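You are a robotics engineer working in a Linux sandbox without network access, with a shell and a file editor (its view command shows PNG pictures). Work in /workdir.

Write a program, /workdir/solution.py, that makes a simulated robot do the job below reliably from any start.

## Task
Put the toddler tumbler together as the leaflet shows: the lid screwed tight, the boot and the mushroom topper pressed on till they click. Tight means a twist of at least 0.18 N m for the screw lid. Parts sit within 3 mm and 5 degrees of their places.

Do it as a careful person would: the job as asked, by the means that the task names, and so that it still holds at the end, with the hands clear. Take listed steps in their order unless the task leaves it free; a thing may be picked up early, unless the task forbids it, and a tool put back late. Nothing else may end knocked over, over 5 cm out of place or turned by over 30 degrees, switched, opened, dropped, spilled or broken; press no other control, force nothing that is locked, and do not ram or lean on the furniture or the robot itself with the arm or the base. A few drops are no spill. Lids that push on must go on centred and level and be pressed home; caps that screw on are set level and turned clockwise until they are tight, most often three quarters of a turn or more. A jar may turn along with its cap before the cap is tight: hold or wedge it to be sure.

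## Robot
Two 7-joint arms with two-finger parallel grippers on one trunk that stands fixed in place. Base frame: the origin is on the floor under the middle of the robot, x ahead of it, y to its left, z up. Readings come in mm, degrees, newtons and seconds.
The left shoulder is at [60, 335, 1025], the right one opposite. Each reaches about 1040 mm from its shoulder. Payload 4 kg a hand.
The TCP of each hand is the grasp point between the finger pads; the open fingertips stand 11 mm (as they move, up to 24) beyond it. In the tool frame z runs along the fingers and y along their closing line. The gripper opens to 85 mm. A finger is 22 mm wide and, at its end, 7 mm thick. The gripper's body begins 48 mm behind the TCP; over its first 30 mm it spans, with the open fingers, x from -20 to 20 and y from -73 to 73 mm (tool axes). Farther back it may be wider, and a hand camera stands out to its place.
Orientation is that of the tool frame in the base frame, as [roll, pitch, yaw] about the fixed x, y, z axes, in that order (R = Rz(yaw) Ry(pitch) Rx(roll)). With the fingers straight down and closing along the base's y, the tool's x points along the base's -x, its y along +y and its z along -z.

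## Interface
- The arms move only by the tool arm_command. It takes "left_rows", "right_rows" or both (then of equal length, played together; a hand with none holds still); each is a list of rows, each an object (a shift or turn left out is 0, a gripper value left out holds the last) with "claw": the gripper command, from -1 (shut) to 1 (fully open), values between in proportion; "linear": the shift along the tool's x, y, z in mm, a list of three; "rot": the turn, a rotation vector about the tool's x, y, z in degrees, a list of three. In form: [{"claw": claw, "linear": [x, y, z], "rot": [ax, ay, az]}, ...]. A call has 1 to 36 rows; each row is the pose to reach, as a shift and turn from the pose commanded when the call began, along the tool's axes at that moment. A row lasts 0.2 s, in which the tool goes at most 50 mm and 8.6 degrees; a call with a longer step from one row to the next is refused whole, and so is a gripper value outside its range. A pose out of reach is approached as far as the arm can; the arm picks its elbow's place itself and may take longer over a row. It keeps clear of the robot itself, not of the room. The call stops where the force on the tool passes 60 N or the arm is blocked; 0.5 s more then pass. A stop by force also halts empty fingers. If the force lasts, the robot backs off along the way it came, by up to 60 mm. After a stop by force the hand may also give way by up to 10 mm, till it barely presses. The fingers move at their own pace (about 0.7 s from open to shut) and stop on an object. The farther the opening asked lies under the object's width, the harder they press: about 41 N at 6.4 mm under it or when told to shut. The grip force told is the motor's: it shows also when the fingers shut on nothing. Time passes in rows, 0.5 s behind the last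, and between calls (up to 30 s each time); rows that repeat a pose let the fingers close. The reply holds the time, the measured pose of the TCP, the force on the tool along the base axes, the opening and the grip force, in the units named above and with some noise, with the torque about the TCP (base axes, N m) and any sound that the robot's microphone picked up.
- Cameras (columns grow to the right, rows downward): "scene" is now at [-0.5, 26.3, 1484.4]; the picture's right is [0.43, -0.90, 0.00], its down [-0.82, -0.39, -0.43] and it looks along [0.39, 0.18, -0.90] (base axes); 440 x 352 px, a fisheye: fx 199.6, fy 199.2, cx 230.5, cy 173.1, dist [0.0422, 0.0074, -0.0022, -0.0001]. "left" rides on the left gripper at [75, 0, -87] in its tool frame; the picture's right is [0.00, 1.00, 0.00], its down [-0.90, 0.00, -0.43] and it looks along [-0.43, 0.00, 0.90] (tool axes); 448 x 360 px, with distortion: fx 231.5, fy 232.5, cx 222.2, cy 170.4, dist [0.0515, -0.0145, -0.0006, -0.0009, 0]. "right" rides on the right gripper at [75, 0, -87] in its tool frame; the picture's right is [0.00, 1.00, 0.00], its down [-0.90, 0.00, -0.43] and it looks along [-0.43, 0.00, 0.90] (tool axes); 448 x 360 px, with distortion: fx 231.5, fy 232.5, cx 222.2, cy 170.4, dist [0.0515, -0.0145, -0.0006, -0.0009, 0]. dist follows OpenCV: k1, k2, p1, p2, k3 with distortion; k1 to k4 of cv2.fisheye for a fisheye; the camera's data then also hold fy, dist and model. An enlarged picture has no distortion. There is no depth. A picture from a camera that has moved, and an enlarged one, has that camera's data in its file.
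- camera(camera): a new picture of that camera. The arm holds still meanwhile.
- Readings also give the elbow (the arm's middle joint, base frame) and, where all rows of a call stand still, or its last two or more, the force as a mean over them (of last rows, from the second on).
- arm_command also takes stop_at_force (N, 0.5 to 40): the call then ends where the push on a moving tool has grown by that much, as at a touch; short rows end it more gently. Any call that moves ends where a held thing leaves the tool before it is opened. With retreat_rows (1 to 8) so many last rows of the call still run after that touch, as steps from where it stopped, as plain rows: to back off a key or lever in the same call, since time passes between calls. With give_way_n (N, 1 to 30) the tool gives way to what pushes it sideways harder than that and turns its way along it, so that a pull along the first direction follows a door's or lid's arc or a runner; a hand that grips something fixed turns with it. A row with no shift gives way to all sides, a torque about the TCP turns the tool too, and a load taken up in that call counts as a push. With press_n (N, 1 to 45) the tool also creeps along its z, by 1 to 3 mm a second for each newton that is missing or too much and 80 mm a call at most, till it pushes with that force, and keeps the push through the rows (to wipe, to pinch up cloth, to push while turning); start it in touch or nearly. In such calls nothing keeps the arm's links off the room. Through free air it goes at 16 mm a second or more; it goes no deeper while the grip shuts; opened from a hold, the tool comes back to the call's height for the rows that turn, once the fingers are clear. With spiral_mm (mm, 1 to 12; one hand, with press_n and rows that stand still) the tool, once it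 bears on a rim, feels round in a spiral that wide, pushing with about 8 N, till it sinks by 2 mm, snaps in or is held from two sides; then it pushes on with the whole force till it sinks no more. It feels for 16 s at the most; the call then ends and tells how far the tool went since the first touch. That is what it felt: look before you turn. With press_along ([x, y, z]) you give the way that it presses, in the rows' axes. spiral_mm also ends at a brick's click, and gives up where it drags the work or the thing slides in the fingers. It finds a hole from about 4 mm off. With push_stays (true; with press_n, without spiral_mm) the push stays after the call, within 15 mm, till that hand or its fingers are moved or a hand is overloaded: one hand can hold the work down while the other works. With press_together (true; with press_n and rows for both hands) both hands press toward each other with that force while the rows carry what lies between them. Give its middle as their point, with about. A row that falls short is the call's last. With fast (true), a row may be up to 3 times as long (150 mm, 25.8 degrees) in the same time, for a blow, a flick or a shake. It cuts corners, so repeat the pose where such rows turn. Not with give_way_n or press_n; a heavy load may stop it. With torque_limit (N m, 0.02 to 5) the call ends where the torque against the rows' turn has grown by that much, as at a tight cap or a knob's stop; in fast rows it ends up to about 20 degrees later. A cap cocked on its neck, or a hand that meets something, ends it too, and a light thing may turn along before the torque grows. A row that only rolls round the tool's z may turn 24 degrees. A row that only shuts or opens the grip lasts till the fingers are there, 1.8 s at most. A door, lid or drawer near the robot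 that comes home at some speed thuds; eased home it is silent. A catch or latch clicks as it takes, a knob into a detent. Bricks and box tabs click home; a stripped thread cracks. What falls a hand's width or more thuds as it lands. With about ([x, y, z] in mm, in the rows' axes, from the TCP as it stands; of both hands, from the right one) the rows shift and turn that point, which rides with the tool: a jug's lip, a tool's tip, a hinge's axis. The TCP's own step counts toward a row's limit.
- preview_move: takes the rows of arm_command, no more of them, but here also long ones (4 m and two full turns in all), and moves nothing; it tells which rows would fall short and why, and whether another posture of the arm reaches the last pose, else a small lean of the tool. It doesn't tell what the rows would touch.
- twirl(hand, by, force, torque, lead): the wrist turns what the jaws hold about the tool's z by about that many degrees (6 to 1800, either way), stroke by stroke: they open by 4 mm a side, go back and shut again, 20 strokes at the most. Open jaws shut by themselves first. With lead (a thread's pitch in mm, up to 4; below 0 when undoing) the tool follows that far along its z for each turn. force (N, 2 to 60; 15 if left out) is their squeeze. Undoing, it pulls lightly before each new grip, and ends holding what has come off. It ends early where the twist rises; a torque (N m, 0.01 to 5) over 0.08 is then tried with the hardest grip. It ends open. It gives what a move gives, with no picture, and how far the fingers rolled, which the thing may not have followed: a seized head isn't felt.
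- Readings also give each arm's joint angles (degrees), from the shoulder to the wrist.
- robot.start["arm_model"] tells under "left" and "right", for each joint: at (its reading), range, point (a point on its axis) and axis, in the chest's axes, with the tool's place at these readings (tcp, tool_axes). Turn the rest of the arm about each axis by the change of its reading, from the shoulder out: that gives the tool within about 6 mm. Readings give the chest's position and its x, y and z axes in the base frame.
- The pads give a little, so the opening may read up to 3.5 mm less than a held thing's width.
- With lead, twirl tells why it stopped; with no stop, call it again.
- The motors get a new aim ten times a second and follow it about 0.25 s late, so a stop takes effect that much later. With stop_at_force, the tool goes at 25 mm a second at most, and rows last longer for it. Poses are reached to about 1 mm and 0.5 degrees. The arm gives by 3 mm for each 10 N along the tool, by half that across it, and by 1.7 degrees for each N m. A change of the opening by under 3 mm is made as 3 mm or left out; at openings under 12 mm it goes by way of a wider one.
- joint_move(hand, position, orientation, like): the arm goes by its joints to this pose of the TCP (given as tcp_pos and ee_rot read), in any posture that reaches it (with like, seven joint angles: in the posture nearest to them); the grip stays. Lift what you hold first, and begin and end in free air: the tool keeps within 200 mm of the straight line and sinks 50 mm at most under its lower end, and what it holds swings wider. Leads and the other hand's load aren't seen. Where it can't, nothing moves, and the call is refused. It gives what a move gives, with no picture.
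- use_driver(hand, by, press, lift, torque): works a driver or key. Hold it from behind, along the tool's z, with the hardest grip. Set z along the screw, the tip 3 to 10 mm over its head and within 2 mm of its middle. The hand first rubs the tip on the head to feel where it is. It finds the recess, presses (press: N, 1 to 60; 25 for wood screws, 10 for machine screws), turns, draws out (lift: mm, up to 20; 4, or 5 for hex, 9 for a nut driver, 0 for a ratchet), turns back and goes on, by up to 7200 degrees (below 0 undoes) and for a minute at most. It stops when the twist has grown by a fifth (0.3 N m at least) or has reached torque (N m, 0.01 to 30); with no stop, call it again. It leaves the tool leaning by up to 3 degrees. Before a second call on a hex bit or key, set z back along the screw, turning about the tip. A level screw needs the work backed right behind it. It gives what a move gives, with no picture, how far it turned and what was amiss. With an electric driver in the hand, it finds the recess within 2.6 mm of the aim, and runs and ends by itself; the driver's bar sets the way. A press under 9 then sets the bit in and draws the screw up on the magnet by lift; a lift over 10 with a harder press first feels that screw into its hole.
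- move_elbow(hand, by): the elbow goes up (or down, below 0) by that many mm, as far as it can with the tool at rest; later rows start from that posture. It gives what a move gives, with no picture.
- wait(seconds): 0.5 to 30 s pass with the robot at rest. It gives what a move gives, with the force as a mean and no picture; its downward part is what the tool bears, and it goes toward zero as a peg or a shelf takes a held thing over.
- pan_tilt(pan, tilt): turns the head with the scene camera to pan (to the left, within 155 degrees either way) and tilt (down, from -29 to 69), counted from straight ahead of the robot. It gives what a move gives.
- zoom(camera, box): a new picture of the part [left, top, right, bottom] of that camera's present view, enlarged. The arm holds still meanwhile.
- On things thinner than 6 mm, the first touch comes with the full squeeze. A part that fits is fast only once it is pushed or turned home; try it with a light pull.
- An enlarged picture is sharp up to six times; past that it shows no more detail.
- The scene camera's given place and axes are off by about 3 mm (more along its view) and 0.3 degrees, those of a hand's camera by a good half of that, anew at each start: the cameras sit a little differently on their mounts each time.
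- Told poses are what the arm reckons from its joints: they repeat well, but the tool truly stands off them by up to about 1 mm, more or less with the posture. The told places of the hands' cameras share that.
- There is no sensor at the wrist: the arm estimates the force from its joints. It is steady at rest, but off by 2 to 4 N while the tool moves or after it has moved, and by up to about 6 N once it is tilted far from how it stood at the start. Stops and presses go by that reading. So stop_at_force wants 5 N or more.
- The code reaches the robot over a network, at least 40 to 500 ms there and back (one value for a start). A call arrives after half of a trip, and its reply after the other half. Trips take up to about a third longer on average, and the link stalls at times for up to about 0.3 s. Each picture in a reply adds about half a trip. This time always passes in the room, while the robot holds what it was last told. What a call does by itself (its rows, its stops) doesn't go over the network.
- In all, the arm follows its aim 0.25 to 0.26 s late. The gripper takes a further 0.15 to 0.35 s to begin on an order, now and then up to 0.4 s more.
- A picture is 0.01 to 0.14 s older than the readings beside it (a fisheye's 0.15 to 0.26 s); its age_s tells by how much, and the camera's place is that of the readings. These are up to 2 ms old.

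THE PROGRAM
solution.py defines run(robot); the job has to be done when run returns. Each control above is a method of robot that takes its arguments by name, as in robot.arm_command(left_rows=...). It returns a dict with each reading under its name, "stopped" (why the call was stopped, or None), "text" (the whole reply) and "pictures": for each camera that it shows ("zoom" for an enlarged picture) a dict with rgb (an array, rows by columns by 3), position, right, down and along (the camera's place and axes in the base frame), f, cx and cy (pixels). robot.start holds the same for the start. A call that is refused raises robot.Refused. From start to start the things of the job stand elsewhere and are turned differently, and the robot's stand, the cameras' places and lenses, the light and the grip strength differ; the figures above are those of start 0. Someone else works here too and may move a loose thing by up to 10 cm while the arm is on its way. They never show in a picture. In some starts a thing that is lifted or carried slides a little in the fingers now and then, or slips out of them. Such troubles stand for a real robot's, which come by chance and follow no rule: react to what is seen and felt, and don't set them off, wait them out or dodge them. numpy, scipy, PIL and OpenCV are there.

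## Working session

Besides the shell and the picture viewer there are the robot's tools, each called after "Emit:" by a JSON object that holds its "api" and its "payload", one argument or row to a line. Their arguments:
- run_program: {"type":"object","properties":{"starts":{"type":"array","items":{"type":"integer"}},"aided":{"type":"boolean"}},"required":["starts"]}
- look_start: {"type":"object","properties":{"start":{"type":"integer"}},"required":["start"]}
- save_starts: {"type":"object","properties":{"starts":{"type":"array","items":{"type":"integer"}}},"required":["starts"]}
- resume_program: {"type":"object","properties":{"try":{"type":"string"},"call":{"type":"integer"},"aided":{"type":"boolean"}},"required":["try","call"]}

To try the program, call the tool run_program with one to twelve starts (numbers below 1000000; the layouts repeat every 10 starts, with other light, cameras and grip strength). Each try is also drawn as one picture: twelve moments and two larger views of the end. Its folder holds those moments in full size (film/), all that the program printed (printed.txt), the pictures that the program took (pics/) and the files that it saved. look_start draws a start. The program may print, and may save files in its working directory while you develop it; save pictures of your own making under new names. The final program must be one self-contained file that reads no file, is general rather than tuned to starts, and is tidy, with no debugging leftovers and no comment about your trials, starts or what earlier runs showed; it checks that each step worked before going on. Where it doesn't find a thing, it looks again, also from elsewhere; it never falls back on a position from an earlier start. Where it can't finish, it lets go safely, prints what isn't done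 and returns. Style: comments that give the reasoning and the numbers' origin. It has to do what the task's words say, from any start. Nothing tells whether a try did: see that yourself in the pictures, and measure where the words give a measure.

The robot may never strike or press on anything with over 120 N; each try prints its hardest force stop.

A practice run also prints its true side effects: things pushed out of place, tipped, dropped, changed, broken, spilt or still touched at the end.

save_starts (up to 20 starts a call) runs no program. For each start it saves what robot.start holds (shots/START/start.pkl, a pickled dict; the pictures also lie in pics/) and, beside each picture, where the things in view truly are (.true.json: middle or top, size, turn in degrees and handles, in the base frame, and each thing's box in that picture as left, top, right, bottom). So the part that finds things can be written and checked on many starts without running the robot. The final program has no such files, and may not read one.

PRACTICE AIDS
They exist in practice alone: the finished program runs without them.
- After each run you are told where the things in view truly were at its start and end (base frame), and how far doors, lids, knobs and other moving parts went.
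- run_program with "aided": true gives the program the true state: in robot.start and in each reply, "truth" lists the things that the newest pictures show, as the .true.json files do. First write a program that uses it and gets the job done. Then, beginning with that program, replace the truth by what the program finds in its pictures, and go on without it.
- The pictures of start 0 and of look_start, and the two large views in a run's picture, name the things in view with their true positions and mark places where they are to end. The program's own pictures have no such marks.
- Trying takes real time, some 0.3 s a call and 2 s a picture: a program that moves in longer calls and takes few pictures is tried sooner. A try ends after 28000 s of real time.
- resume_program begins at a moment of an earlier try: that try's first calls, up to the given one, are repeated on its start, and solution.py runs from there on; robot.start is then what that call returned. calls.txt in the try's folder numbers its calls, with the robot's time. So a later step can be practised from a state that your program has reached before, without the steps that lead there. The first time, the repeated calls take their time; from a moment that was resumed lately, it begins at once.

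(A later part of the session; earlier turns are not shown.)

```bash
cd /workdir && cat src/a_*.py src/b_*.py
```

```text
"""Put the toddler tumbler together: boot, tumbler, handle ring, lid, straw, topper.

The head camera finds the things on the table and the hand cameras measure them closely, by
fitting models of their outlines. A planner picks the hand, grip and posture for each part. Each
part is measured again in the fingers, together with its seat, just before it goes in, and each
step is checked by sight, touch or sound. Units: mm, degrees, N, N m. A pose is a 4 x 4 matrix.
"""
import warnings
from collections import namedtuple
from contextlib import contextmanager
from itertools import product

import cv2
import numpy as np
from numpy.linalg import inv, norm
from scipy.sparse.csgraph import dijkstra
from scipy.spatial import ConvexHull
from scipy.spatial.distance import cdist
from scipy.spatial.transform import Rotation

warnings.filterwarnings("ignore", "Gimbal lock")  # a level hand's angles are valid all the same

HANDS = ("left", "right")
OTHER = {"left": "right", "right": "left"}
X, Y, Z = np.eye(3)
TABLE = 740.0  # height of the table top


class Setback(Exception):
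    """A step went wrong in a way that a fresh look and another go may mend."""


# ---------------------------------------------------------------------------------- geometry

def pose(rot=np.eye(3), at=(0, 0, 0)):
    T = np.eye(4)
    T[:3, :3], T[:3, 3] = rot, at
    return T


def shift(x=0.0, y=0.0, z=0.0):
    return pose(at=(x, y, z))


def turn(axis, degrees):
    return pose(Rotation.from_rotvec(np.radians(degrees) * np.asarray(axis)).as_matrix())


def rotvec(T):
    """The rotation vector of a pose, in degrees."""
    return np.degrees(Rotation.from_matrix(T[:3, :3]).as_rotvec())


def apply(T, points):
    return np.asarray(points) @ T[:3, :3].T + T[:3, 3]


def unit(v):
    return v / (norm(v, axis=-1, keepdims=True) + 1e-12)


def angle(u, v):
    return np.degrees(np.arccos(np.clip(unit(u) @ unit(v), -1, 1)))


def heading(v):
    return np.degrees(np.arctan2(v[1], v[0]))


def swing(u, v):
    """The smallest rotation that turns direction u into v."""
    axis = np.cross(u, v)
    return turn(unit(axis) if norm(axis) > 1e-9 else X, angle(u, v))


def between(A, B, step=45.0, turn_step=8.0):
    """Evenly spaced poses on the straight way from A (left out) to B, relative to A."""
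    D = inv(A) @ B
    w = rotvec(D)
    n = int(max(1, np.ceil(norm(D[:3, 3]) / step), np.ceil(norm(w) / turn_step)))
    return [shift(*D[:3, 3] * t) @ turn(w, t) for t in np.arange(1, n + 1) / n]


def along_run(run, step, turn_step):
    """Closely spaced poses on the straight ways through a run of poses."""
    return [run[0]] + [A @ D for A, B in zip(run, run[1:]) for D in between(A, B, step, turn_step)]


def circle(radius, z, n=60):
    a = np.arange(n) * 2 * np.pi / n
    return np.stack([radius * np.cos(a), radius * np.sin(a), np.full(n, float(z))], 1)


def lathe(*profile, n=60):
    """Points of a round body with this (radius, height) profile."""
    return np.vstack([circle(r, z, n) for r, z in profile])


def corners(low, high):
    return np.array(list(product(*zip(low, high))), float)


DOWN = turn(Y, 180)  # fingers straight down, hand camera on the robot's side


# ------------------------------------------------------------------------------------ shapes
# All sizes were measured in enlarged pictures of the things. A part's frame has z along its
# axis, pointing up in the finished cup, and its origin at its foot (the ring: at its middle).

Solid = namedtuple("Solid", "into half")  # into: to its own frame; half: (r, h) or (x, y, z)


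def cylinder(radius, z0, z1, frame=np.eye(4)):
    return Solid(inv(frame @ shift(z=(z0 + z1) / 2)), np.array([radius, (z1 - z0) / 2]))


def block(low, high, frame=np.eye(4)):
    low, high = np.array(low, float), np.array(high, float)
    return Solid(inv(frame @ shift(*(low + high) / 2)), (high - low) / 2)


def distance(solids, points):
    """Signed distance of points from the nearest of some cylinders and blocks."""
    best = np.full(points.shape[:-1], np.inf)
    for into, half in solids:
        p = np.abs(apply(into, points))
        if len(half) == 2:
            p = np.stack([np.hypot(p[..., 0], p[..., 1]), p[..., 2]], -1)
        p -= half
        best = np.minimum(best, norm(np.maximum(p, 0), axis=-1) + np.minimum(p.max(-1), 0))
    return best


ANY_TURN, NO_TURN = range(0, 360, 10), (0,)


class Shape:
    """A thing's model.

    pieces: convex clouds of points, each with its colour ("grey": none to go by)
    solids: what it takes up as an obstacle
    rims:   (radius, height) of round edges that show from above
    lies:   for each way to lie on the table, the usual one first: its tilt, and the turns about
            the vertical that look different
    colour: what to look for on the table; that of the first piece unless given
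    """

    def __init__(self, pieces, solids=(), rims=(), lies=((0, NO_TURN),), colour=None):
        self.pieces, self.solids, self.rims = pieces, solids, rims
        self.faces = [np.unique(ConvexHull(p).equations.round(4), axis=0) for _, p in pieces]
        self.colour = colour or pieces[0][0]
        self.points = np.vstack([points for _, points in pieces])
        self.middle = (self.points.min(0) + self.points.max(0)) / 2
        self.radius = norm(self.points - self.middle, axis=1).max()
        self.rests = [(self.on_table(turn(X, tilt) @ shift(*-self.middle)), turns)
                      for tilt, turns in lies]
        # As a load it is a skin of points, 12 mm apart at the most along each cylinder.
        self.skin = np.vstack([np.zeros((0, 3))] + [
            apply(inv(into), circle(half[0], z, 12 if half[0] > 10 else 4))
            for into, half in solids if len(half) == 2
            for z in np.linspace(-half[1], half[1], int(half[1] / 6) + 2)])

    def on_table(self, T):
        """Pose T raised or lowered till the thing touches the table."""
        return shift(z=TABLE - apply(T, self.points)[:, 2].min()) @ T


def handle_ring():
    """A flat ring with two handles of 8 mm rod that run out along x and then hang down."""
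    pieces = [("yellow", np.array([[r * np.cos(a), r * np.sin(a), z]
                                   for a in np.radians([k, k + 7.5, k + 15])
                                   for r in (24.8, 31) for z in (-3.6, 3.6)]))
              for k in range(0, 360, 15)]
    solids = [cylinder(31, -3.6, 3.6)]
    bends = np.array([(29, 0, 0), (52.3, 0, -0.5), (59.1, 0, -5.1), (62, 0, -10.3),
                      (66.2, 0, -33.8), (52.2, 0, -66.2)])
    for side in (1, -1):
        line = bends * (side, 1, 1)
        for a, b in zip(line, line[1:]):
            frame = shift(*a) @ swing(Z, unit(b - a))
            length = norm(b - a)
            pieces.append(("yellow", apply(frame, lathe((4.1, -0.6), (4.1, length + 0.6), n=16))))
            solids.append(cylinder(4.1, 0, length, frame))
    # It lies on its rim and both tips, or on its back.
    return Shape(pieces, solids, lies=((66.8, ANY_TURN), (180, ANY_TURN)))


def leaflet():
    """A board 420 mm wide that leans back on a prop; origin mid-foot, x toward its back."""
    lean = turn(Y, 20)
    return Shape([("white", apply(lean, corners((0, -210, 0), (2, 210, 282))))],
                 [block((-3, -212, 0), (6, 212, 285), lean), block((60, -212, 0), (200, 212, 240))],
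                 lies=((0, range(-45, 46, 3)),))


SHAPES = {
    "boot": Shape([("purple", lathe((31.7, 0), (32.6, 1.5), (32.6, 26.9), (32.0, 27.5)))],
                  [cylinder(33, 0, 28)], lies=((0, NO_TURN), (90, ANY_TURN))),
    "tumbler": Shape([("teal", lathe((27, 0), (28.8, 2), (28.8, 111), (27.5, 112.5))),
                      ("grey", lathe((23.6, 112.5), (24, 133), (23.3, 136)))],
                     [cylinder(29, 0, 113.5), cylinder(24, 113.5, 136)], [(20.4, 136)],
                     ((90, ANY_TURN), (0, NO_TURN), (180, NO_TURN))),
    "ring": handle_ring(),
    "lid": Shape([("grey", lathe((28.5, 0), (28.5, 17), (27.7, 20.5))),
                  ("grey", lathe((9, 24), (8, 33.6)))],
                 [cylinder(28.5, 0, 22), cylinder(9, 22, 34)], [(27.7, 20.5), (8, 33.6), (4.5, 32)],
                 ((0, NO_TURN), (90, ANY_TURN), (146.6, ANY_TURN), (180, NO_TURN)), "white"),
    "straw": Shape([("pink", lathe((4, 0), (4, 158), n=24)), ("grey", lathe((4, 158), (4, 188), n=24))],
                   [cylinder(4, 0, 188)], [(3, 188)], ((90, ANY_TURN),)),
    "topper": Shape([("red", lathe((14.5, 12.8), (13.2, 19), (10.4, 23.4), (7.5, 25.5), (3, 27))),
                     ("grey", lathe((8.5, 0), (8.5, 12.8), n=32))],
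                    [cylinder(14.5, 12.8, 27), cylinder(8.5, 0, 12.8)],
                    lies=((0, NO_TURN), (65, ANY_TURN), (180, NO_TURN))),
    "holder": Shape([("brown", corners((-30, -30, 0), (30, 30, 46)))],
                    [block((-30, -30, 0), (30, 30, 46))], lies=((0, range(0, 90, 10)),)),
    "stand": Shape([("brown", lathe((36, 0), (36, 8))), ("brown", lathe((29, 8), (29, 78))),
                    ("brown", lathe((24, 78), (23, 88)))],
                   [cylinder(36, 0, 8), cylinder(29, 8, 89)]),
    "leaflet": leaflet(),
}
SHAPES["cup"] = Shape([(colour, points + (0, 0, z)) for name, z in (("tumbler", 4.5), ("boot", 0))
                       for colour, points in SHAPES[name].pieces if colour != "grey"])
PARTS = ("boot", "tumbler", "ring", "lid", "straw", "topper")  # in the leaflet's order

# Height of each part's origin over the table in the finished cup: the boot's floor is 4.5 thick,
# the ring lies on the tumbler's shoulder and the lid on the ring, the straw stands on the
# tumbler's floor and reaches 12 mm into the topper.
SEAT = {"boot": 0.0, "tumbler": 4.5, "ring": 121.7, "lid": 125.3, "straw": 9.0, "topper": 185.0}
# What each part goes into or onto, and how high the mouth of that lies in its own frame.
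MATE = {"tumbler": ("boot", 27.5), "ring": ("tumbler", 136.0), "lid": ("tumbler", 136.0),
        "straw": ("lid", 33.6), "topper": ("straw", 188.0)}
LID_LOOSE = 6.0  # the lid rests this much higher on the thread: two turns of 3 mm
PITCH = 3.0
STRAW_IN_HOLDER = 6.0  # the floor of the holder's bore


def fingertip(opening):
    """How far the tips reach beyond the TCP: they swing on 57.5 mm links, 11 mm when open."""
    return np.sqrt(57.5 ** 2 - (opening / 2 - 5.6) ** 2) - 33.0


def hand_balls(opening):
    """Balls (x, y, z, radius) in the tool frame that fill the hand; the first 24 are the pads."""
    y, z = opening / 2, fingertip(opening)
    pad = [(x, y + 3.5, z - back, 3.5) for x in (-7, 0, 7) for back in (3.5, 12, 22, 33)]
    links = [(0, y + 7.5, z - 14, 7), (0, y + 7.5, z - 26, 7), (0, 18, -66, 22), (0, 30, -85, 22),
             (56, 28, -147, 25)]
    for s in (1, -1):
        links += [(5 * s, y + 10, z - 44, 10), (5 * s, y + 24, z - 50, 10),
                  (11 * s, 0.7 * y + 9, 0.7 * z - 54, 9), (4 * s, y / 2 + 43, z / 2 - 64, 11),
                  (4 * s, 60, -78, 12)]
    # The gripper's base, the wrist, a box on one side and the camera on the other.
    body = [(0, 0, -118, 42), (0, 0, -160, 40), (0, 0, -200, 40), (0, 0, -245, 45),
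            (-40, 0, -88, 19), (-40, 0, -104, 19), (80, 0, -94, 21), (55, 0, -110, 12)]
    mirror = np.array([1, -1, 1, 1])
    return np.vstack([pad, pad * mirror, links, links * mirror, body])


def pads(opening):
    """The finger pads in the tool frame as pictures show them: 22 by 37.5 mm, corners rounded."""
    z = fingertip(opening) + 1.2
    edge = [(6 + 5 * np.sin(a), z - 5 + 5 * np.cos(a)) for a in np.radians(range(0, 91, 15))]
    edge.append((11, z - 37.5))
    return Shape([("grey", np.array([(s * x, side * (opening / 2 + y), z) for x, z in edge
                                     for s in (1, -1) for y in (0, 7)])) for side in (1, -1)])
```

```bash
cd /workdir && cat src/c_*.py
```

```text
# ------------------------------------------------------------------------------------ vision
# A colour is taken as (log R/G, log B/G) less that of the table top, which cancels shade and
# the camera's cast. Each class lies along its own direction in that plane; measured on the
# things: direction and spread in degrees, least and greatest distance from the table's colour.
COLOURS = {"teal": (175, 28, 0.22, 9), "purple": (67, 18, 0.35, 9), "pink": (31, 14, 0.28, 9),
           "red": (4, 13, 0.45, 9), "brown": (-36, 26, 0.15, 0.6), "yellow": (-83, 14, 0.35, 9),
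           "white": (108, 45, 0.04, 0.25)}
TABLE_COLOUR = (0.07, -0.17)  # a camera's cast shifts it by 0.1 at the most


def ramp(value, width):
    """A soft step from 0 to 1 at zero."""
    return np.clip(0.5 + value / width, 0, 1)


def sample(image, uv):
    """Values of an image at pixel positions, an array of rows by columns by 2."""
    return cv2.remap(image, uv.astype(np.float32), None, cv2.INTER_LINEAR)


class Sight:
    """A camera without distortion, and where the hands were when it looked.

    frames: the tool poses by hand; the base frame is added under None
    balls: centres and radii of what the arms take up
    """

    def __init__(self, camera, f, centre, size, frames, balls):
        self.camera, self.f, self.centre, self.size = camera, f, np.array(centre), np.array(size)
        self.frames, self.balls = {None: np.eye(4), **frames}, balls

    def project(self, points):
        p = apply(inv(self.camera), points)
        return self.f * p[..., :2] / np.maximum(p[..., 2:], 1) + self.centre

    def rays(self, uv):
        xy = (np.asarray(uv) - self.centre) / self.f
        return unit(np.concatenate([xy, np.ones_like(xy[..., :1])], -1) @ self.camera[:3, :3].T)

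    def ground(self, uv, height=TABLE):
        """Where the rays through pixels come down to a height."""
        rays, eye = self.rays(uv), self.camera[:3, 3]
        return eye + rays * (height - eye[2]) / np.minimum(rays[..., 2:], -0.01)

    def pixels(self):
        return np.dstack(np.meshgrid(*map(np.arange, self.size)))

    def scale(self, point):
        """Pixels per mm at a point."""
        return self.f / max(apply(inv(self.camera), point)[2], 30)


class View(Sight):
    """An enlarged picture; doubt is how far its camera may stand from the told place."""

    def __init__(self, rgb, camera, f, centre, frames, balls, doubt):
        super().__init__(camera, f, centre, rgb.shape[1::-1], frames, balls)
        self.rgb, self.doubt = rgb, doubt
        soft = cv2.GaussianBlur(rgb.astype(np.float32), (0, 0), 1.0) + 4
        chroma = np.log(soft[..., ::2] / soft[..., 1:2]) - TABLE_COLOUR
        bare = (norm(chroma, axis=2) < 0.25) & (soft[..., 1] > 60)
        if bare.mean() > 0.05:
            chroma -= np.median(chroma[bare], 0)
        hue, depth = np.degrees(np.arctan2(chroma[..., 1], chroma[..., 0])), norm(chroma, axis=2)
        self.like = {name: (ramp(spread - np.abs((hue - way + 180) % 360 - 180), 8)
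                            * ramp(depth - least, least / 2) * (depth < most)).astype(np.float32)
                     for name, (way, spread, least, most) in COLOURS.items()}
        self.like["white"] *= soft[..., 1] > 70
        self.bare = (depth < 0.12) & (self.like["white"] < 0.5) & (soft[..., 1] > 40)
        # Contrast per pixel, as a share of the brightness there.
        level = 8 * (soft.mean(2, keepdims=True) + 30)
        gx, gy = (cv2.Sobel(soft, -1, *way) / level for way in ((1, 0), (0, 1)))
        self.slopes = np.dstack([(gx * gx).sum(2), (gx * gy).sum(2), (gy * gy).sum(2)])

    def edge(self, colour, uv, normal):
        """Contrast across a line at these pixels, and how well that suits a piece's outline."""
        nx, ny = normal[..., 0], normal[..., 1]
        xx, xy, yy = np.moveaxis(sample(self.slopes, uv), -1, 0)
        contrast = np.sqrt(np.maximum(nx * nx * xx + 2 * nx * ny * xy + ny * ny * yy, 0))
        # Grain gives about 0.005. Slopes that run another way belong to some other edge.
        score = contrast / (contrast + 0.03) * (contrast ** 2 / (xx + yy + 1e-9)) ** 2
        if colour in COLOURS:
            inside, outside = (sample(self.like[colour], uv + s * 2.5 * normal) for s in (-1, 1))
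            score *= np.maximum(inside - outside, 0)
        return contrast, score

    def paint(self, shape, T, canvas, scale=1.0, origin=0.0, value=None):
        """Draw a thing's silhouette: by default 1 where it has its colour, else 2."""
        eye = apply(inv(T), self.camera[:3, 3])
        for colour, points in sorted(shape.pieces, key=lambda piece: -norm(piece[1].mean(0) - eye)):
            uv = (self.project(apply(T, points)) + 0.5) * scale - 0.5 - origin
            cv2.fillConvexPoly(canvas, cv2.convexHull((uv * 8).astype(np.int32)),
                               value or (1 if colour == shape.pieces[0][0] else 2), shift=3)
        return canvas


class Body:
    """A thing as a fit sees it.

    carrier: the hand in whose tool frame the pose is given, or None for the base frame
    doubt: how far off that pose may be, along and about the carrier's axes; None: it stays
    After a fit, seen tells for each view how many mm of outline should show, and what share does.
    """

    def __init__(self, shape, T, doubt=None, carrier=None):
        self.shape, self.pose, self.doubt, self.carrier = shape, T, doubt, carrier
        self.seen, self.pivot, self.modes = [], None, None

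    def place(self, view):
        return view.frames[self.carrier] @ self.pose

    def support(self, least=0.5):
        """The length of outline that shows beyond the least share."""
        length, share = np.array(self.seen).T
        return length @ (share - least) * (length.sum() > self.shape.radius)

    def shows(self, least=0.5):
        return self.support(least) > 0

    def errors(self, view, point):
        """After a fit: how each independent error, at its likely size, would move a point."""
        frame = view.frames[self.carrier]
        lever = apply(inv(frame), point) - self.pivot
        return frame[:3, :3] @ (self.modes[:3] + np.radians(np.cross(self.modes[3:].T, lever)).T)


def entry(faces, eye, rays):
    """How far rays go before they enter a convex piece; infinite where they miss it."""
    speed, gap = rays @ faces[:, :3].T, faces[:, :3] @ eye + faces[:, 3]
    t = -gap / np.where(np.abs(speed) < 1e-9, 1e-9, speed)
    near, far = np.where(speed < 0, t, 0).max(1), np.where(speed < 0, np.inf, t).min(1)
    return np.where(near < far, near, np.inf)


def outline(view, body, others, spacing=5.0):
    """Points (part frame) of the edges that a view should show, their normals and colours."""
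    shape, T, eye = body.shape, body.place(view), view.camera[:3, 3]
    loops = []
    for colour, points in shape.pieces:
        uv = view.project(apply(T, points)).astype(np.float32)
        loops.append((colour, points[cv2.convexHull(uv, returnPoints=False)[:, 0]], 0.7))
    # Rims lie a little inside their piece, so that may come up to 4 mm before them.
    loops += [("rim", circle(r, z), 4.0) for r, z in shape.rims
              if unit(apply(inv(T), eye) - z * Z)[2] > 0.15]
    found = []
    for index, (colour, loop, slack) in enumerate(loops):
        loop = np.vstack([loop, loop[:1]])
        uv = view.project(apply(T, loop))
        along = np.append(0, np.cumsum(norm(np.diff(uv, axis=0), axis=1)))
        at = np.arange(spacing / 2, min(along[-1], 5000), spacing)
        points = np.column_stack([np.interp(at, along, c) for c in loop.T])
        normal = unit(np.diff(uv, axis=0)[np.searchsorted(along, at) - 1] @ [[0, -1], [1, 0]])
        found.append((points, normal, np.full(len(at), colour, "U8"),
                      np.full(len(at), index), np.full(len(at), slack)))
    points, normal, colours, piece, slack = (np.concatenate(a) for a in zip(*found))
    uv = view.project(apply(T, points))
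    keep = ((uv > 5) & (uv < view.size - 5)).all(1) & (apply(inv(view.camera) @ T, points)[:, 2] > 20)

    # What counts is the ray just outside the edge: it has to get past everything nearer, and
    # must not end on more of the same colour.
    rays, depth = view.rays(uv + 2 * normal), norm(apply(T, points) - eye, axis=1)
    for other in [body] + [b for b in others if b is not body]:
        P = other.place(view)
        if not (norm(np.cross(apply(P, other.shape.middle) - eye, rays), axis=1)
                < other.shape.radius).any():
            continue
        for index, faces in enumerate(other.shape.faces):
            t = entry(faces, apply(inv(P), eye), rays @ P[:3, :3])
            same = (colours == other.shape.pieces[index][0]) & (colours != "grey")
            keep &= np.where(same, np.isinf(t), t > depth - slack) | (other is body) & (piece == index)
    centres, radii = view.balls
    ahead = rays @ (centres - eye).T
    beside = np.sqrt(np.maximum(((centres - eye) ** 2).sum(1) - ahead ** 2, 0))
    keep &= ~((beside < radii + 1.5) & (ahead > radii) & (ahead < depth[:, None] + 3)).any(1)
    return points[keep], normal[keep], colours[keep]


def find_edges(view, uv, normal, colours, roam, reach):
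    """How far along its normal each outline point finds its edge, and how good that edge is.

    The outline first slides as a whole, by up to roam pixels, to where it suits best; each point
    then looks reach pixels to either side.
    """
    def scores(at):
        contrast, score = np.zeros((2,) + at.shape[:2])
        for colour in set(colours):
            i = colours == colour
            contrast[i], score[i] = view.edge(colour, at[i], normal[i, None])
        return contrast, score

    slide = np.zeros(2)
    if roam:
        steps = np.arange(-int(roam / 1.5), int(roam / 1.5) + 1) * 1.5
        slides = np.array(list(product(steps, steps)))
        total = scores(uv[:, None] + slides)[1].sum(0)
        slide = slides[(total * (1 - 0.15 * (norm(slides, axis=1) / roam) ** 2)).argmax()]
    t = np.arange(-reach - 0.5, reach + 1, 0.5)
    contrast, score = scores((uv + slide)[:, None] + t[:, None] * normal[:, None])
    before, here, after = contrast[:, :-2], contrast[:, 1:-1], contrast[:, 2:]
    score = score[:, 1:-1] * (here >= np.maximum(before, after))
    best = np.arange(len(uv)), (score * np.exp(-(t[1:-1] / reach) ** 2)).argmax(1)
    peak = (after - before)[best] / np.maximum((2 * here - before - after)[best], 1e-9) / 4
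    return t[1:-1][best[1]] + np.clip(peak, -0.5, 0.5) + normal @ slide, score[best]


def fit(views, bodies):
    """Move the doubtful bodies till their outlines lie on the edges in all views.

    Unknowns besides the poses: a shift of each camera, so that things in one picture are placed
    well against each other, and how much too fat each outline is drawn, so that a small error of
    size isn't taken for one of distance.
    """
    free = [b for b in bodies if b.doubt is not None]
    pairs = list(product(range(len(views)), range(len(free))))
    sigma = np.concatenate([b.doubt for b in free] + [[v.doubt] * 3 for v in views]
                           + [[0.25] * len(pairs)]) + 1e-3
    x, cameras, starts = np.zeros(len(sigma)), [v.camera for v in views], [b.pose for b in free]
    # A loose thing turns about its middle, a held one about the grip.
    pivots = [np.zeros(3) if b.carrier else apply(b.pose, b.shape.middle) for b in free]
    information = prior = np.diag(sigma ** -2.0)
    for round_, reach in enumerate((7, 7, 5, 3, 3, 2)):
        rows = []
        for body in free:
            body.seen = []
        for k, (v, b) in enumerate(pairs):
            view, body = views[v], free[b]
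            points, normal, colours = outline(view, body, bodies)
            if len(points) < 4:
                body.seen.append((0, 0))
                continue
            scale = view.scale(apply(body.place(view), points.mean(0)))
            roam = min(2.5 * scale * (max(body.doubt[:3]) + view.doubt), 60) if round_ == 0 else 0
            points = apply(body.pose, points)
            M = inv(view.camera) @ view.frames[body.carrier]
            p = apply(M, points)
            miss, score = find_edges(view, view.f * p[:, :2] / p[:, 2:] + view.centre,
                                     normal, colours, roam, reach + 0.5)
            # Change of the miss with a point's motion, in the camera's axes and the carrier's.
            push = np.column_stack([normal, -(normal * p[:, :2]).sum(1) / p[:, 2]]) * view.f / p[:, 2:]
            along = push @ M[:3, :3]
            J = np.zeros((len(p), len(x)))
            J[:, 6 * b:6 * b + 6] = np.hstack(
                [along, np.radians(np.cross(points - pivots[b] - x[6 * b:6 * b + 3], along))])
            J[:, 6 * len(free) + 3 * v:][:, :3] = -push
            miss += J @ x
            J[:, k - len(pairs)] = scale
            rows.append((J, miss, np.minimum(score / 0.4, 1) ** 2))
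            hit = (score > 0.15) & (np.abs(miss - J @ x) < 1.2 + 0.25 * scale)
            body.seen.append((len(p) * 5 / scale, hit.mean()))
        if not rows:
            break
        J, miss, trust = (np.concatenate(a) for a in zip(*rows))
        weight = trust
        for tolerance in (reach, reach / 2, reach / 3, reach / 3):
            # An edge is good to a pixel, and its neighbours' errors are much the same.
            A = J.T * weight / 2.0 ** 2
            information = A @ J + prior
            x = np.linalg.solve(information, A @ miss)
            weight = trust / (1 + ((miss - J @ x) / tolerance) ** 2) ** 2
        for b, body in enumerate(free):
            step, spin = x[6 * b:6 * b + 3], x[6 * b + 3:6 * b + 6]
            body.pose = shift(*pivots[b] + step) @ turn(spin, 1) @ shift(*-pivots[b]) @ starts[b]
        for v, view in enumerate(views):
            view.camera = cameras[v] @ shift(*x[6 * len(free) + 3 * v:][:3])
    for view, camera in zip(views, cameras):
        view.camera = camera
    modes = inv(np.linalg.cholesky(information)).T
    for b, body in enumerate(free):
        body.pivot, body.modes = pivots[b], modes[6 * b:6 * b + 6]


def spot(view, shape, searched):
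    """Search the marked pixels for a thing on the table: (way to lie, score, pose) of the best.

    Its silhouette gains a point for each pixel of its own colour and loses one on bare table.
    Anything else might be in front of it, and counts for nothing.
    """
    own = ((view.like[shape.colour] > 0.5) & searched).astype(np.uint8)
    own = cv2.morphologyEx(own, cv2.MORPH_OPEN, np.ones((3, 3)))  # fringes have mixed colours
    _, _, stats, middles = cv2.connectedComponentsWithStats(own)
    best = {}
    for blob in 1 + np.argsort(-stats[1:, 4])[:3]:
        # Work at a size where the thing is 70 pixels across, with room for it all round the blob.
        size = shape.radius * view.scale(view.ground(middles[blob]))
        k = min(35 / size, 1.0)
        half = int(2.2 * size * k) + 4
        origin = np.round(middles[blob] * k) - half
        own_map, bare_map = (cv2.warpAffine(
            cv2.resize(m.astype(np.float32), None, fx=k, fy=k, interpolation=cv2.INTER_AREA),
            np.column_stack([np.eye(2), -origin]), (2 * half, 2 * half))
            for m in (own, view.bare & searched))

        def match(T):
            drawn = view.paint(shape, T, np.zeros(own_map.shape, np.uint8), k, origin)
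            x, y, w, h = cv2.boundingRect(drawn)
            if w * h == 0:
                return 0.0, T
            drawn = drawn[y:y + h, x:x + w]
            _, score, _, corner = cv2.minMaxLoc(sum(
                cv2.matchTemplate(m, part.astype(np.float32), cv2.TM_CCORR)
                for m, part in ((own_map, drawn == 1), (-bare_map, drawn > 0))))
            here = apply(T, shape.middle)
            there = view.ground(view.project(here) + np.subtract(corner, (x, y)) / k, here[2])
            return score / k ** 2 * (score > 0.08 * drawn.astype(bool).sum()), shift(*there - here) @ T

        for i, (rest, turns) in enumerate(shape.rests):
            at = view.ground(middles[blob], apply(rest, shape.middle)[2])
            for _ in range(2):  # the silhouette changes with the place
                matches = [match(shift(*at[:2]) @ turn(Z, yaw) @ rest) for yaw in turns]
                score, T = max(matches, key=lambda m: m[0])
                at = apply(T, shape.middle)
            # End for end, a lying thing has much the same silhouette: its edges have to tell.
            reverse = [m for m in matches if norm(rotvec(inv(T) @ m[1])) > 120]
            for end, group in enumerate((matches, reverse)):
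                best[i, end] = max(group + [best.get((i, end), (0, None))], key=lambda m: m[0])
    top = max([score for score, _ in best.values()], default=0)
    return [(i, score, T) for (i, _), (score, T) in best.items() if score > top / 2]


def table_edges(view):
    """Front, right and left edge of the table, from the largest patch of its colour."""
    _, labels, stats, _ = cv2.connectedComponentsWithStats(
        cv2.erode(view.bare.astype(np.uint8), np.ones((5, 5))))
    x, y, _ = view.ground(view.pixels()[labels == 1 + stats[1:, 4].argmax()]).T
    # Medians over strips, as a wall of much the same colour may join the patch in places. The
    # table's front face has its colour too, and from above seems to add 12 mm. It is 1200 wide.
    front = np.median([x[abs(y - at) < 25].min(initial=600) for at in range(-300, 301, 50)]) + 12
    left = np.median([y[abs(x - at) < 15].max(initial=450) for at in range(520, 761, 30)])
    return front, left - 1200, left


def search(view, name, known, edges):
    """The pose of a thing on the table, if a view shows it among the known ones."""
    x, y, _ = np.moveaxis(view.ground(view.pixels()), 2, 0)
    covered = ((x < edges[0]) | (x > 1170) | (y < edges[1]) | (y > edges[2])).astype(np.uint8)
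    for centre, radius in zip(*view.balls):
        if apply(inv(view.camera), centre)[2] > 1.2 * radius + 10:
            cv2.circle(covered, view.project(centre).astype(int).tolist(),
                       int((1.15 * radius + 2) * view.scale(centre)), 1, -1)
    # The leaflet's drawings, and the bright ends of tumbler and straw, would pass for parts.
    others = [Body(SHAPES[other], T) for other, T in known.items()]
    for body in others:
        view.paint(body.shape, body.pose, covered, value=1)
    shape, choices = SHAPES[name], [(0, None)]
    for i, score, T in spot(view, shape, cv2.dilate(covered, np.ones((5, 5))) == 0):
        body = Body(shape, T, (4, 4, 0, 0, 0, 6 * (len(shape.rests[i][1]) > 1)))
        fit([view], [body] + others)
        if body.shows():
            # The coarser the picture, the more speaks for the usual way to lie.
            odds = 1 if i else 1.1 + 0.4 / view.scale(T[:3, 3])
            choices.append((score * body.seen[0][1] ** 2 * odds, body.pose))
    return max(choices, key=lambda choice: choice[0])[1]


def mosaic(pictures):
    """Join enlargements of one camera's view: the picture, its focal length and its centre."""
    f = np.mean([p["f"] for p in pictures])
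    spans = np.array([(np.array([(0, 0), p["rgb"].shape[1::-1]]) - (p["cx"], p["cy"])) * f / p["f"]
                      for p in pictures])
    low, high = spans[:, 0].min(0), spans[:, 1].max(0)
    rgb = np.zeros((*np.round(high - low).astype(int)[::-1], 3), np.uint8)
    for p, (corner, _) in zip(pictures, spans):
        cv2.warpAffine(p["rgb"], np.column_stack([np.eye(2) * f / p["f"], corner - low]),
                       rgb.shape[1::-1], rgb, borderMode=cv2.BORDER_TRANSPARENT)
    return rgb, f, -low


def camera_pose(picture):
    axes = np.column_stack([picture[k] for k in ("right", "down", "along")])
    return pose(Rotation.from_matrix(axes).as_matrix(), picture["position"])
```

```bash
cd /workdir && cat src/d_*.py src/e_*.py
```

```text
# ---------------------------------------------------------------------------------- planning

class Kinematics:
    """One arm's chain, from the robot's own model of it. Works on many postures at once."""

    def __init__(self, model, chest):
        self.at, self.range = np.array(model["at"]), np.array(model["range"])
        self.points = apply(chest, model["point"])
        self.axes = unit(np.array(model["axis"]) @ chest[:3, :3].T)
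        tool = Rotation.from_matrix(np.array(model["tool_axes"]).T).as_matrix()
        self.tool = chest @ pose(tool, model["tcp"])
        # With all joints at zero the arm points straight up, and its axes alternate z and y.
        points, axes, tool = (a[0] for a in self.forward(np.zeros(7)))
        self.sign, self.zero_tool = np.sign(axes.sum(1)), tool[:3, :3]
        self.shoulder = np.array([*points[0, :2], points[1, 2]])
        self.upper, self.fore, self.hand = np.diff([*points[1::2, 2], tool[2, 3]])

    def forward(self, q):
        """The joints' points and axes, and the tool's pose."""
        a = np.radians(np.atleast_2d(q) - self.at)[..., None, None]
        T = np.tile(np.eye(4), (len(a), 1, 1))
        points, axes = np.empty((2, len(a), 7, 3))
        for j, (point, axis) in enumerate(zip(self.points, self.axes)):
            R, K = T[:, :3, :3], np.cross(np.eye(3), axis)
            points[:, j], axes[:, j] = R @ point + T[:, :3, 3], R @ axis
            R[:] = R @ (np.eye(3) + np.sin(a[:, j]) * K + (1 - np.cos(a[:, j])) * (K @ K))
            T[:, :3, 3] = points[:, j] - R @ point
        return points, axes, T @ self.tool

    def follow(self, q, T, rounds=2):
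        """Go to tool pose T by the least joint motion, as arm_command does; also the miss."""
        for _ in range(rounds):
            points, axes, now = self.forward(q)
            # Turns count as arcs of 300 mm, about the hand's length.
            J = np.concatenate([np.cross(axes, now[:, None, :3, 3] - points), 300 * axes], 2)
            twist = np.cross(now[:, :3, :3], T[..., :3, :3], axis=-2).sum(-1) / 2
            miss = np.hstack([T[..., :3, 3] - now[:, :3, 3], 300 * twist])
            gain = J.transpose(0, 2, 1) @ J + 10.0 ** 2 * np.eye(6)  # damped near full stretch
            q = q + np.degrees(J @ np.linalg.solve(gain, miss[..., None]))[..., 0]
        return q, norm(miss, axis=1)

    def inverse(self, T):
        """Postures for a tool pose, with the elbow up to 75 degrees to either side of the top."""
        wrist = T[:3, 3] - T[:3, 2] * self.hand - self.shoulder
        cos = (wrist @ wrist - self.upper ** 2 - self.fore ** 2) / (2 * self.upper * self.fore)
        if abs(cos) >= 1:
            return np.zeros((0, 7))
        bend, along = np.arccos(cos), unit(wrist)
        top = unit(Z - along * along[2])
        side = np.radians(np.arange(-75, 76, 15))[:, None]
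        out = np.cos(side) * top + np.sin(side) * np.cross(along, top)
        a = np.arctan2(self.fore * np.sin(bend), self.upper + self.fore * cos)
        x, z = np.sin(a) * along - np.cos(a) * out, np.cos(a) * along + np.sin(a) * out
        upper = np.stack([x, np.cross(z, x), z], 2)
        fore = upper @ turn(Y, np.degrees(bend))[:3, :3]
        hand = fore.transpose(0, 2, 1) @ T[:3, :3] @ self.zero_tool.T

        def zyz(M, s):
            return np.stack([np.arctan2(s * M[:, 1, 2], s * M[:, 0, 2]),
                             s * np.arccos(np.clip(M[:, 2, 2], -1, 1)),
                             np.arctan2(s * M[:, 2, 1], -s * M[:, 2, 0])], 1)

        q = np.vstack([np.hstack([zyz(upper, s), np.full_like(side, bend), zyz(hand, w)])
                       for s in (1, -1) for w in (1, -1)])
        q = np.degrees(q) * self.sign
        return q[self.margin(q) > 0]  # good to a few degrees: the links' offsets are left out

    def margin(self, q):
        return np.minimum(q - self.range[:, 0], self.range[:, 1] - q).min(-1)

    @staticmethod
    def link_balls(points):
        """Centres of balls of LINK radius from the middle of the upper arm to the wrist."""
        shoulder, elbow, wrist = (points[:, j, None] for j in (1, 3, 5))
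        t = np.linspace(0, 1, 6)[:, None]
        return np.hstack([elbow + (shoulder - elbow) * t[1:] * 0.7, elbow + (wrist - elbow) * t])


LEVEL = 0.03  # joint_move refuses to tip the fingers up by more than about this slope
LINK = 56.0  # the links are 92 mm thick and slightly cranked
# Keep-outs: both tables, what stands on the neighbouring one, the walls behind and on the right,
# and the robot's own shoulder plate and mast. Till the table has been looked over, the straw in
# its holder, the tallest thing within reach, might stand anywhere on it.
ROOM = {"table": [block((470, -760, 0), (1300, 2000, TABLE))],
        "unseen": [block((470, -760, 0), (1300, 2000, TABLE + 200))],
        "rest": [block((520, 640, 0), (1300, 2000, 830)),
                 block((1180, -2000, 0), (2000, 2000, 2500)),
                 block((-2000, -2000, 0), (2000, -850, 2500)),
                 block((-120, -430, 820), (140, 430, 900)), cylinder(90, 0, 1600)]}

# Ways through a run of tool poses: the postures at its start and its end, and their costs.
Ways = namedtuple("Ways", "first last cost")
Load = namedtuple("Load", "name pose opening")  # the pose is in the tool frame


class World:
    """Where everything is, and the questions of reach and room that follow from that."""

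    def __init__(self, start):
        chest = pose(np.array(start["chest axes"]).T, start["chest position"])
        self.arms = {h: Kinematics(start["arm_model"][h], chest) for h in HANDS}
        self.room = dict(ROOM)
        self.things = {}  # name: pose, for all that is not in a hand
        self.loads = {}  # hand: Load
        self.joints, self.opening = {}, {}
        self.booked = {h: [] for h in HANDS}  # postures that an arm is about to pass through
        self.edges = (490.0, -600.0, 560.0)  # the table's front, right and left, till measured
        self.random = np.random.default_rng(0)
        self.setbacks = 0  # in the present step

    def whim(self, n):
        """Chance costs that grow with the setbacks, so that a new go takes another way."""
        return self.random.random(n) * min(self.setbacks, 4) / 2

    def body(self, hand):
        """Balls in the tool frame for a hand and what it holds."""
        balls, load = hand_balls(self.opening[hand]), self.loads.get(hand)
        if load:
            skin = apply(load.pose, SHAPES[load.name].skin)
            balls = np.vstack([balls, np.column_stack([skin, np.zeros(len(skin))])])
        return balls

    def arm_balls(self, hand, later=()):
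        """Centres and radii of balls that fill an arm as it stands, and in later postures."""
        points, _, tools = self.arms[hand].forward([self.joints[hand], *later])
        links, balls = Kinematics.link_balls(points).reshape(-1, 3), self.body(hand)
        return (np.vstack([links] + [apply(T, balls[:, :3]) for T in tools]),
                np.concatenate([np.full(len(links), LINK)] + [balls[:, 3]] * len(tools)))

    def book(self, hand, run):
        """Keep the other arm out of the way of a run that this one is about to make."""
        q, self.booked[hand] = self.joints[hand], []
        for T in along_run(run, 40, 30)[1:]:
            q = self.arms[hand].follow(q, T)[0]
            self.booked[hand].append(q[0])

    def room_at(self, points, radii=0.0, skip=(), beside=None):
        """Room left round balls, up to 60 mm; beside names an arm that counts as an obstacle."""
        radii = np.broadcast_to(radii, points.shape[:-1])
        fixed = [solid for name, solids in self.room.items() if name not in skip for solid in solids]
        room = np.minimum(distance(fixed, points) - radii, 60.0)
        for name, T in self.things.items():
            shape = SHAPES[name]
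            near = norm(points - apply(T, shape.middle), axis=-1) - radii < shape.radius + 100
            if name not in skip and near.any():
                gap = distance(shape.solids, apply(inv(T), points[near])) - radii[near]
                room[near] = np.minimum(room[near], gap)
        if beside:
            centres, sizes = self.arm_balls(beside, self.booked[beside])
            near = ((points > centres.min(0) - 180) & (points < centres.max(0) + 180)).all(-1)
            gap = (cdist(points[near], centres) - sizes).min(1) - radii[near]
            room[near] = np.minimum(room[near], gap - 10)  # the other arm's model is coarse too
        return room

    def hand_room(self, poses, balls, skip=(), beside=None):
        """The least room round a hand's balls at each of some tool poses."""
        poses = np.array(poses)
        points = balls[:, :3] @ poses[:, :3, :3].transpose(0, 2, 1) + poses[:, None, :3, 3]
        return self.room_at(points, balls[:, 3], skip, beside).min(1)

    def run_room(self, run, balls, skip=(), beside=None):
        """The least room round a hand's balls on the straight ways through some tool poses."""
        return self.hand_room(along_run(run, 12, 8), balls, skip, beside).min()

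    def ways(self, hand, run, beside=None):
        """The postures from which the arm gets through a run of tool poses in straight lines."""
        arm = self.arms[hand]
        q = arm.inverse(run[0]) if run[0][2, 2] < LEVEL else ()
        first, margin = None, np.full(len(q), 180.0)
        for T in along_run(run, 70, 20):
            if not len(q):
                return None
            q, miss = arm.follow(q, T, 3)
            first = q if first is None else first
            margin = np.minimum(margin, arm.margin(q))
            keep = (miss < 3) & (margin > 7)  # the robot's own posture may differ by a few degrees
            q, first, margin = q[keep], first[keep], margin[keep]
        points = np.stack([arm.forward(ends)[0] for ends in (first, q)], 1)
        links = Kinematics.link_balls(points.reshape(-1, 7, 3))
        room = self.room_at(links, LINK, (), beside).min(1).reshape(-1, 2).min(1)
        # Liked: joints far from their ends, links far from things, the elbow high and on its side.
        elbow = points[:, 0, 3] * (1, np.sign(arm.shoulder[1]), 1)
        cost = ((np.maximum(28 - margin, 0) / 14) ** 2 + np.maximum(50 - room, 0) / 30
                + np.maximum(1350 - elbow[:, 2], 0) / 250 + np.maximum(150 - elbow[:, 1], 0) / 100)
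        keep = room > 15
        return Ways(first[keep], q[keep], cost[keep]) if keep.any() else None

    def cheapest(self, options):
        """The least cost, posture included, of some (cost, hand, run); infinite if none works."""
        least = np.inf
        for cost, hand, run in sorted(options, key=lambda option: option[0]):
            ways = cost < least and self.ways(hand, run)
            least = min(least, cost + ways.cost.min()) if ways else least
        return least

    def posture_room(self, hand, q):
        """Room round the whole arm. Tipping the hand up, or a load off the table, uses it up too."""
        points, _, tools = self.arms[hand].forward(q)
        room = np.minimum.reduce([
            self.room_at(Kinematics.link_balls(points), LINK, (), OTHER[hand]).min(1),
            self.hand_room(tools, self.body(hand), (), OTHER[hand]),
            25 + (LEVEL - tools[:, 2, 2]) * 250])
        if hand in self.loads:
            name, held, _ = self.loads[hand]
            x, y, _ = (tools @ held @ np.append(SHAPES[name].middle, 1))[:, :3].T
            front, right, left = self.edges
            room = np.minimum.reduce([room, x - front, y - right, left - y])
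        return room

    def route(self, hand, goal):
        """Postures that lead to a goal by straight joint moves, if any: a lazily checked road map."""
        arm, start = self.arms[hand], self.joints[hand]
        ends = np.array([start, goal])
        end_room = np.minimum(self.posture_room(hand, ends), 25) - 3

        def free(a, b):
            # 25 mm of room on the way, or little less than the start and the goal have.
            q = np.linspace(a, b, int(np.abs(b - a).max() / 2) + 3)
            away = np.abs(q[:, None] - ends).max(2)
            need = end_room + away * np.maximum(0.25, -end_room / 12)
            return (self.posture_room(hand, q) > np.minimum(need.min(1), 25)).all()

        if free(start, goal):
            return [goal]
        for spread in (0, 20, 40, 60):
            # Postures along the direct way, more of them at its ends: scattered, then with the
            # tool raised, and half of them drawn in toward the robot.
            line = start + np.clip(self.random.uniform(-0.4, 1.4, (120, 1)), 0, 1) * (goal - start)
            line[40:] += self.random.normal(0, spread, (80, 7)) * self.random.random((80, 1))
            tools = arm.forward(line)[2]
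            tools[:, 2, 3] = np.maximum(tools[:, 2, 3], TABLE + 50) + self.random.uniform(10, 200, 120)
            tools[::2, :2, 3] += self.random.uniform((-160, -60), (20, 60), (60, 2))
            for _ in range(8):  # in small steps, as the arm may be nearly stretched
                line += np.clip(arm.follow(line, tools, 1)[0] - line, -8, 8)
            line = line[arm.margin(line) > 5]
            nodes = np.vstack([ends, line[self.posture_room(hand, line) > 28]])
            at = arm.forward(nodes)[2][:, :3, 3]
            # Each leg costs a stop. A load is kept low, so that it can't fall far.
            toll = 20 + (np.maximum(at[:, 2] - at[:2, 2].max(), 0) / 2 if hand in self.loads else 0)
            length = cdist(nodes, nodes) + cdist(at, at) / 8 + toll
            checked = set()
            for _ in range(120):
                total, before = dijkstra(length, indices=0, return_predecessors=True)
                if np.isinf(total[1]):
                    break
                path = [1]
                while path[0]:
                    path.insert(0, before[path[0]])
                for leg in zip(path, path[1:]):
                    if leg not in checked and not free(*nodes[list(leg)]):
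                        length[leg] = length[leg[::-1]] = np.inf
                        length[:, max(leg)] += 25  # its other legs are likely blocked as well
                        break
                    checked.add(leg)
                else:
                    return list(nodes[path[1:]])
        return None



# --------------------------------------------------------------------------------- the robot

SHUT_EMPTY = 3.5  # the thinnest part is 8 mm, and the pads give by up to 3.5
SLACK = 0.8  # idle fingers read up to 0.3 N, and those on soft silicone 2 N or more


class Rig(World):
    """The robot's controls and cameras, with the world kept up to date."""

    def __init__(self, robot):
        super().__init__(robot.start)
        self.robot, self.tool, self.twist, self.gripping = robot, {}, {}, {}
        self.snaps = 0  # snap fits heard to click home, less those heard to pop apart
        self.sounds = 0
        self.read(robot.start)
        self.lens = dict(robot.start["pictures"])
        self.mount = {h: inv(self.tool[h]) @ camera_pose(self.lens[h]) for h in HANDS}
        self.offset = {camera: np.zeros(3) for camera in self.lens}  # true place less told place

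    def read(self, reply):
        for h in HANDS if "left_ee_rot" in reply else ():
            rot = Rotation.from_euler("xyz", reply[h + "_ee_rot"], degrees=True).as_matrix()
            self.tool[h] = pose(rot, reply[h + "_tcp_pos"])
            self.joints[h] = np.array(reply[h + "_joint angles"])
            self.opening[h] = reply[h + "_opening"]
            self.twist[h] = reply[h + "_ft_torque"][2]
            self.gripping[h] = self.opening[h] > SHUT_EMPTY and reply[h + "_grip_force"] > SLACK

    def call(self, control, **arguments):
        try:
            reply = getattr(self.robot, control)(**arguments)
        except self.robot.Refused as refusal:
            raise Setback(f"{control} was refused: {refusal}") from None
        self.read(reply)
        for line in reply.get("text", "").split("\n"):
            if line.startswith("heard"):
                clicks, pops = line.count("snap") + line.count("click"), line.count("pop")
                self.snaps, self.sounds = self.snaps + clicks - pops, self.sounds + clicks + pops
        for hand, load in list(self.loads.items()):
            if not self.gripping[hand] or self.opening[hand] < load.opening - 6:
                raise Setback(f"the {self.loads.pop(hand).name} slipped out of the fingers")
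        return reply

    def rows(self, hand, rows, **options):
        """Play rows; tells why they stopped early, if they did."""
        return self.call("arm_command", **{hand + "_rows": rows}, **options)["stopped"]

    def persist(self, motion):
        """Make a motion, again if it was cut short for a lost load although none is missing.

        The robot says so whenever a force on the fingers fades, as on silicone or after a press.
        """
        for _ in range(4):
            stopped = motion()
            if "left the tool" not in (stopped or ""):
                break
            self.call("wait", seconds=0.5)
        return stopped

    def move(self, hand, T, step=35.0, turn_step=8.0, **options):
        """Go straight to a pose, step mm in each row of 0.2 s; tells why it stopped, if it did."""
        step = max(step, norm(T[:3, 3] - self.tool[hand][:3, 3]) / 35)  # 36 rows at the most
        return self.persist(lambda: self.rows(
            hand, [{"linear": D[:3, 3].tolist(), "rot": rotvec(D).tolist()}
                   for D in between(self.tool[hand], T, step, turn_step)], **options))

    def settle(self, hand, T, point=np.zeros(3)):
        """Go gently to a pose, and make up for it if a point of the tool is off to the side.

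        The joints stick and slip, so the tool stands up to 0.6 mm off its aim, anew after each
        move. Half of a miss is then the aim's, and only that half is to be made up.
        """
        for share in (1, 0.5, 0.5):
            miss, off = inv(self.tool[hand]) @ T, apply(T, point) - apply(self.tool[hand], point)
            if norm(off[:2]) < 0.6 and abs(off[2]) < 1.5 and norm(rotvec(miss)) < 0.5:
                break
            part = shift(*share * miss[:3, 3]) @ turn(rotvec(miss), share)
            if self.move(hand, self.tool[hand] @ part, 5, 3, stop_at_force=10):
                raise Setback(f"the {hand} hand touched something")

    def grip(self, hand, opening):
        self.rows(hand, [{"claw": min(opening / 42.5 - 1, 1.0)}])

    def swing_to(self, hand, T, q):
        angles = Rotation.from_matrix(T[:3, :3]).as_euler("xyz", degrees=True)
        return self.persist(lambda: self.call("joint_move", hand=hand, position=T[:3, 3].tolist(),
                                              orientation=angles.tolist(), like=q.tolist())["stopped"])

    def travel(self, hand, T, q):
        """Go by a free route to tool pose T in posture q; False if there is none."""
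        self.booked[hand] = []
        route = self.route(hand, q)
        for goal in route or ():
            # joint_move keeps near the straight line, so long swings are cut into short legs.
            start = self.joints[hand]
            for leg in np.linspace(start, goal, int(np.abs(goal - start).max() / 70) + 2)[1:]:
                before = self.tool[hand], self.joints[hand]
                P = T if np.allclose(leg, q) else self.arms[hand].forward(leg)[2][0]
                if self.swing_to(hand, P, leg):
                    self.swing_to(hand, *before)
                    raise Setback(f"the {hand} arm met something on its way")
                if np.abs(self.joints[hand] - leg).max() > 45:
                    raise Setback(f"the {hand} arm took another posture than planned")
        return route is not None

    def go(self, options, purpose, untwist=False):
        """Of (cost, hand, run of tool poses), take the cheapest and travel to the run's start."""
        choices = []
        for cost, hand, run in sorted(options, key=lambda option: option[0]):
            if len(choices) > 5 and cost > choices[5][0]:
                break
            ways = self.ways(hand, run, OTHER[hand])
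            if ways:
                total = (cost + ways.cost + norm(ways.first - self.joints[hand], axis=1) / 150
                         + untwist * norm(ways.first[:, [0, 2, 4]], axis=1) / 30 + self.whim(len(ways.cost)))
                choices.append((total.min(), hand, run, ways.first[total.argmin()]))
                choices.sort(key=lambda choice: choice[0])
        for _, hand, run, q in choices[:6]:
            if self.travel(hand, run[0], q):
                self.book(hand, run)
                return hand, run
        raise Setback(f"no way to {purpose}")

    @contextmanager
    def visit(self, hand, opening):
        """Whatever happens in the block, the hand opens after it and backs out to where it was."""
        self.grip(hand, opening)
        outside = self.tool[hand]
        try:
            yield
        finally:
            if hand not in self.loads:
                if self.opening[hand] < opening - 3:
                    self.grip(hand, opening)
                self.move(hand, outside, 20)

    def park(self, hand):
        """To the side, clear of the table; untwisted, the arm is out of the head camera's view."""
        home = np.array([330, 480 if hand == "left" else -480, 1080])
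        if norm(self.tool[hand][:3, 3] - home) > 20:
            self.go([(0, hand, [shift(*home) @ turn(Z, yaw) @ DOWN]) for yaw in range(0, 360, 60)],
                    f"park the {hand} arm", untwist=self.setbacks < 2)

    def balls(self):
        centres, radii = (np.concatenate(a) for a in zip(*map(self.arm_balls, HANDS)))
        return centres[radii > 0], radii[radii > 0]

    def enlarge(self, camera, points):
        lens = self.lens[camera]
        eye = self.tool[camera] @ self.mount[camera] if camera in HANDS else camera_pose(lens)
        p = apply(inv(eye), points)
        a = np.minimum(np.arctan2(norm(p[:, :2], axis=1), p[:, 2]), 1.2)
        r = np.tan(a) if camera in HANDS else a  # the head's lens is a fisheye
        uv = unit(p[:, :2]) * (lens["f"] * r * (1 + 0.045 * r * r))[:, None] + (lens["cx"], lens["cy"])
        size = np.array(lens["rgb"].shape[1::-1])
        low = np.clip(uv.min(0), 0, size - 60)
        box = np.append(low, np.clip(uv.max(0), low + 60, size)).astype(int).tolist()
        return self.call("zoom", camera=camera, box=box)["pictures"]["zoom"]

    def view(self, camera, *regions, doubt=0.0):
        """One picture that shows all the points of some regions."""
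        pictures = [self.enlarge(camera, points) for points in regions]
        rgb, f, centre = mosaic(pictures)
        eye = camera_pose(pictures[0]) @ shift(*self.offset[camera])
        return View(rgb, eye, f, centre, self.tool, self.balls(), doubt)

    def calibrate(self, hand):
        """A hand's camera sits up to 3 mm off its told place; its own fingers show by how much."""
        self.grip(hand, 85)
        fingers = Body(pads(self.opening[hand]), np.eye(4), (2, 2, 2, 0, 0, 0), hand)
        view = self.view(hand, apply(self.tool[hand], 1.15 * fingers.shape.points))
        view.balls = np.zeros((0, 3)), np.zeros(0)
        fit([view], [fingers])
        if fingers.shows():
            self.offset[hand] -= fingers.pose[:3, 3] @ self.mount[hand][:3, :3]

    def viewpoints(self, hand, target, distances, elevations):
        """Free places to look at a point from: pairs of the line of sight and the tool's pose."""
        eyes = [shift(*target) @ turn(Z, azimuth) @ turn(Y, 90 + elevation) @ turn(Z, 90) @ shift(z=-d)
                for azimuth, elevation, d in product(range(-140, 141, 20), elevations, distances)]
        # The hand rides above its camera, tipped 8 degrees to keep the fingers out of the view.
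        tools = [eye @ turn(X, -8) @ inv(self.mount[hand]) for eye in eyes]
        room = self.hand_room(tools, self.body(hand), (), OTHER[hand])
        return [(eye, tool) for eye, tool, r in zip(eyes, tools, room) if r > 25]
```

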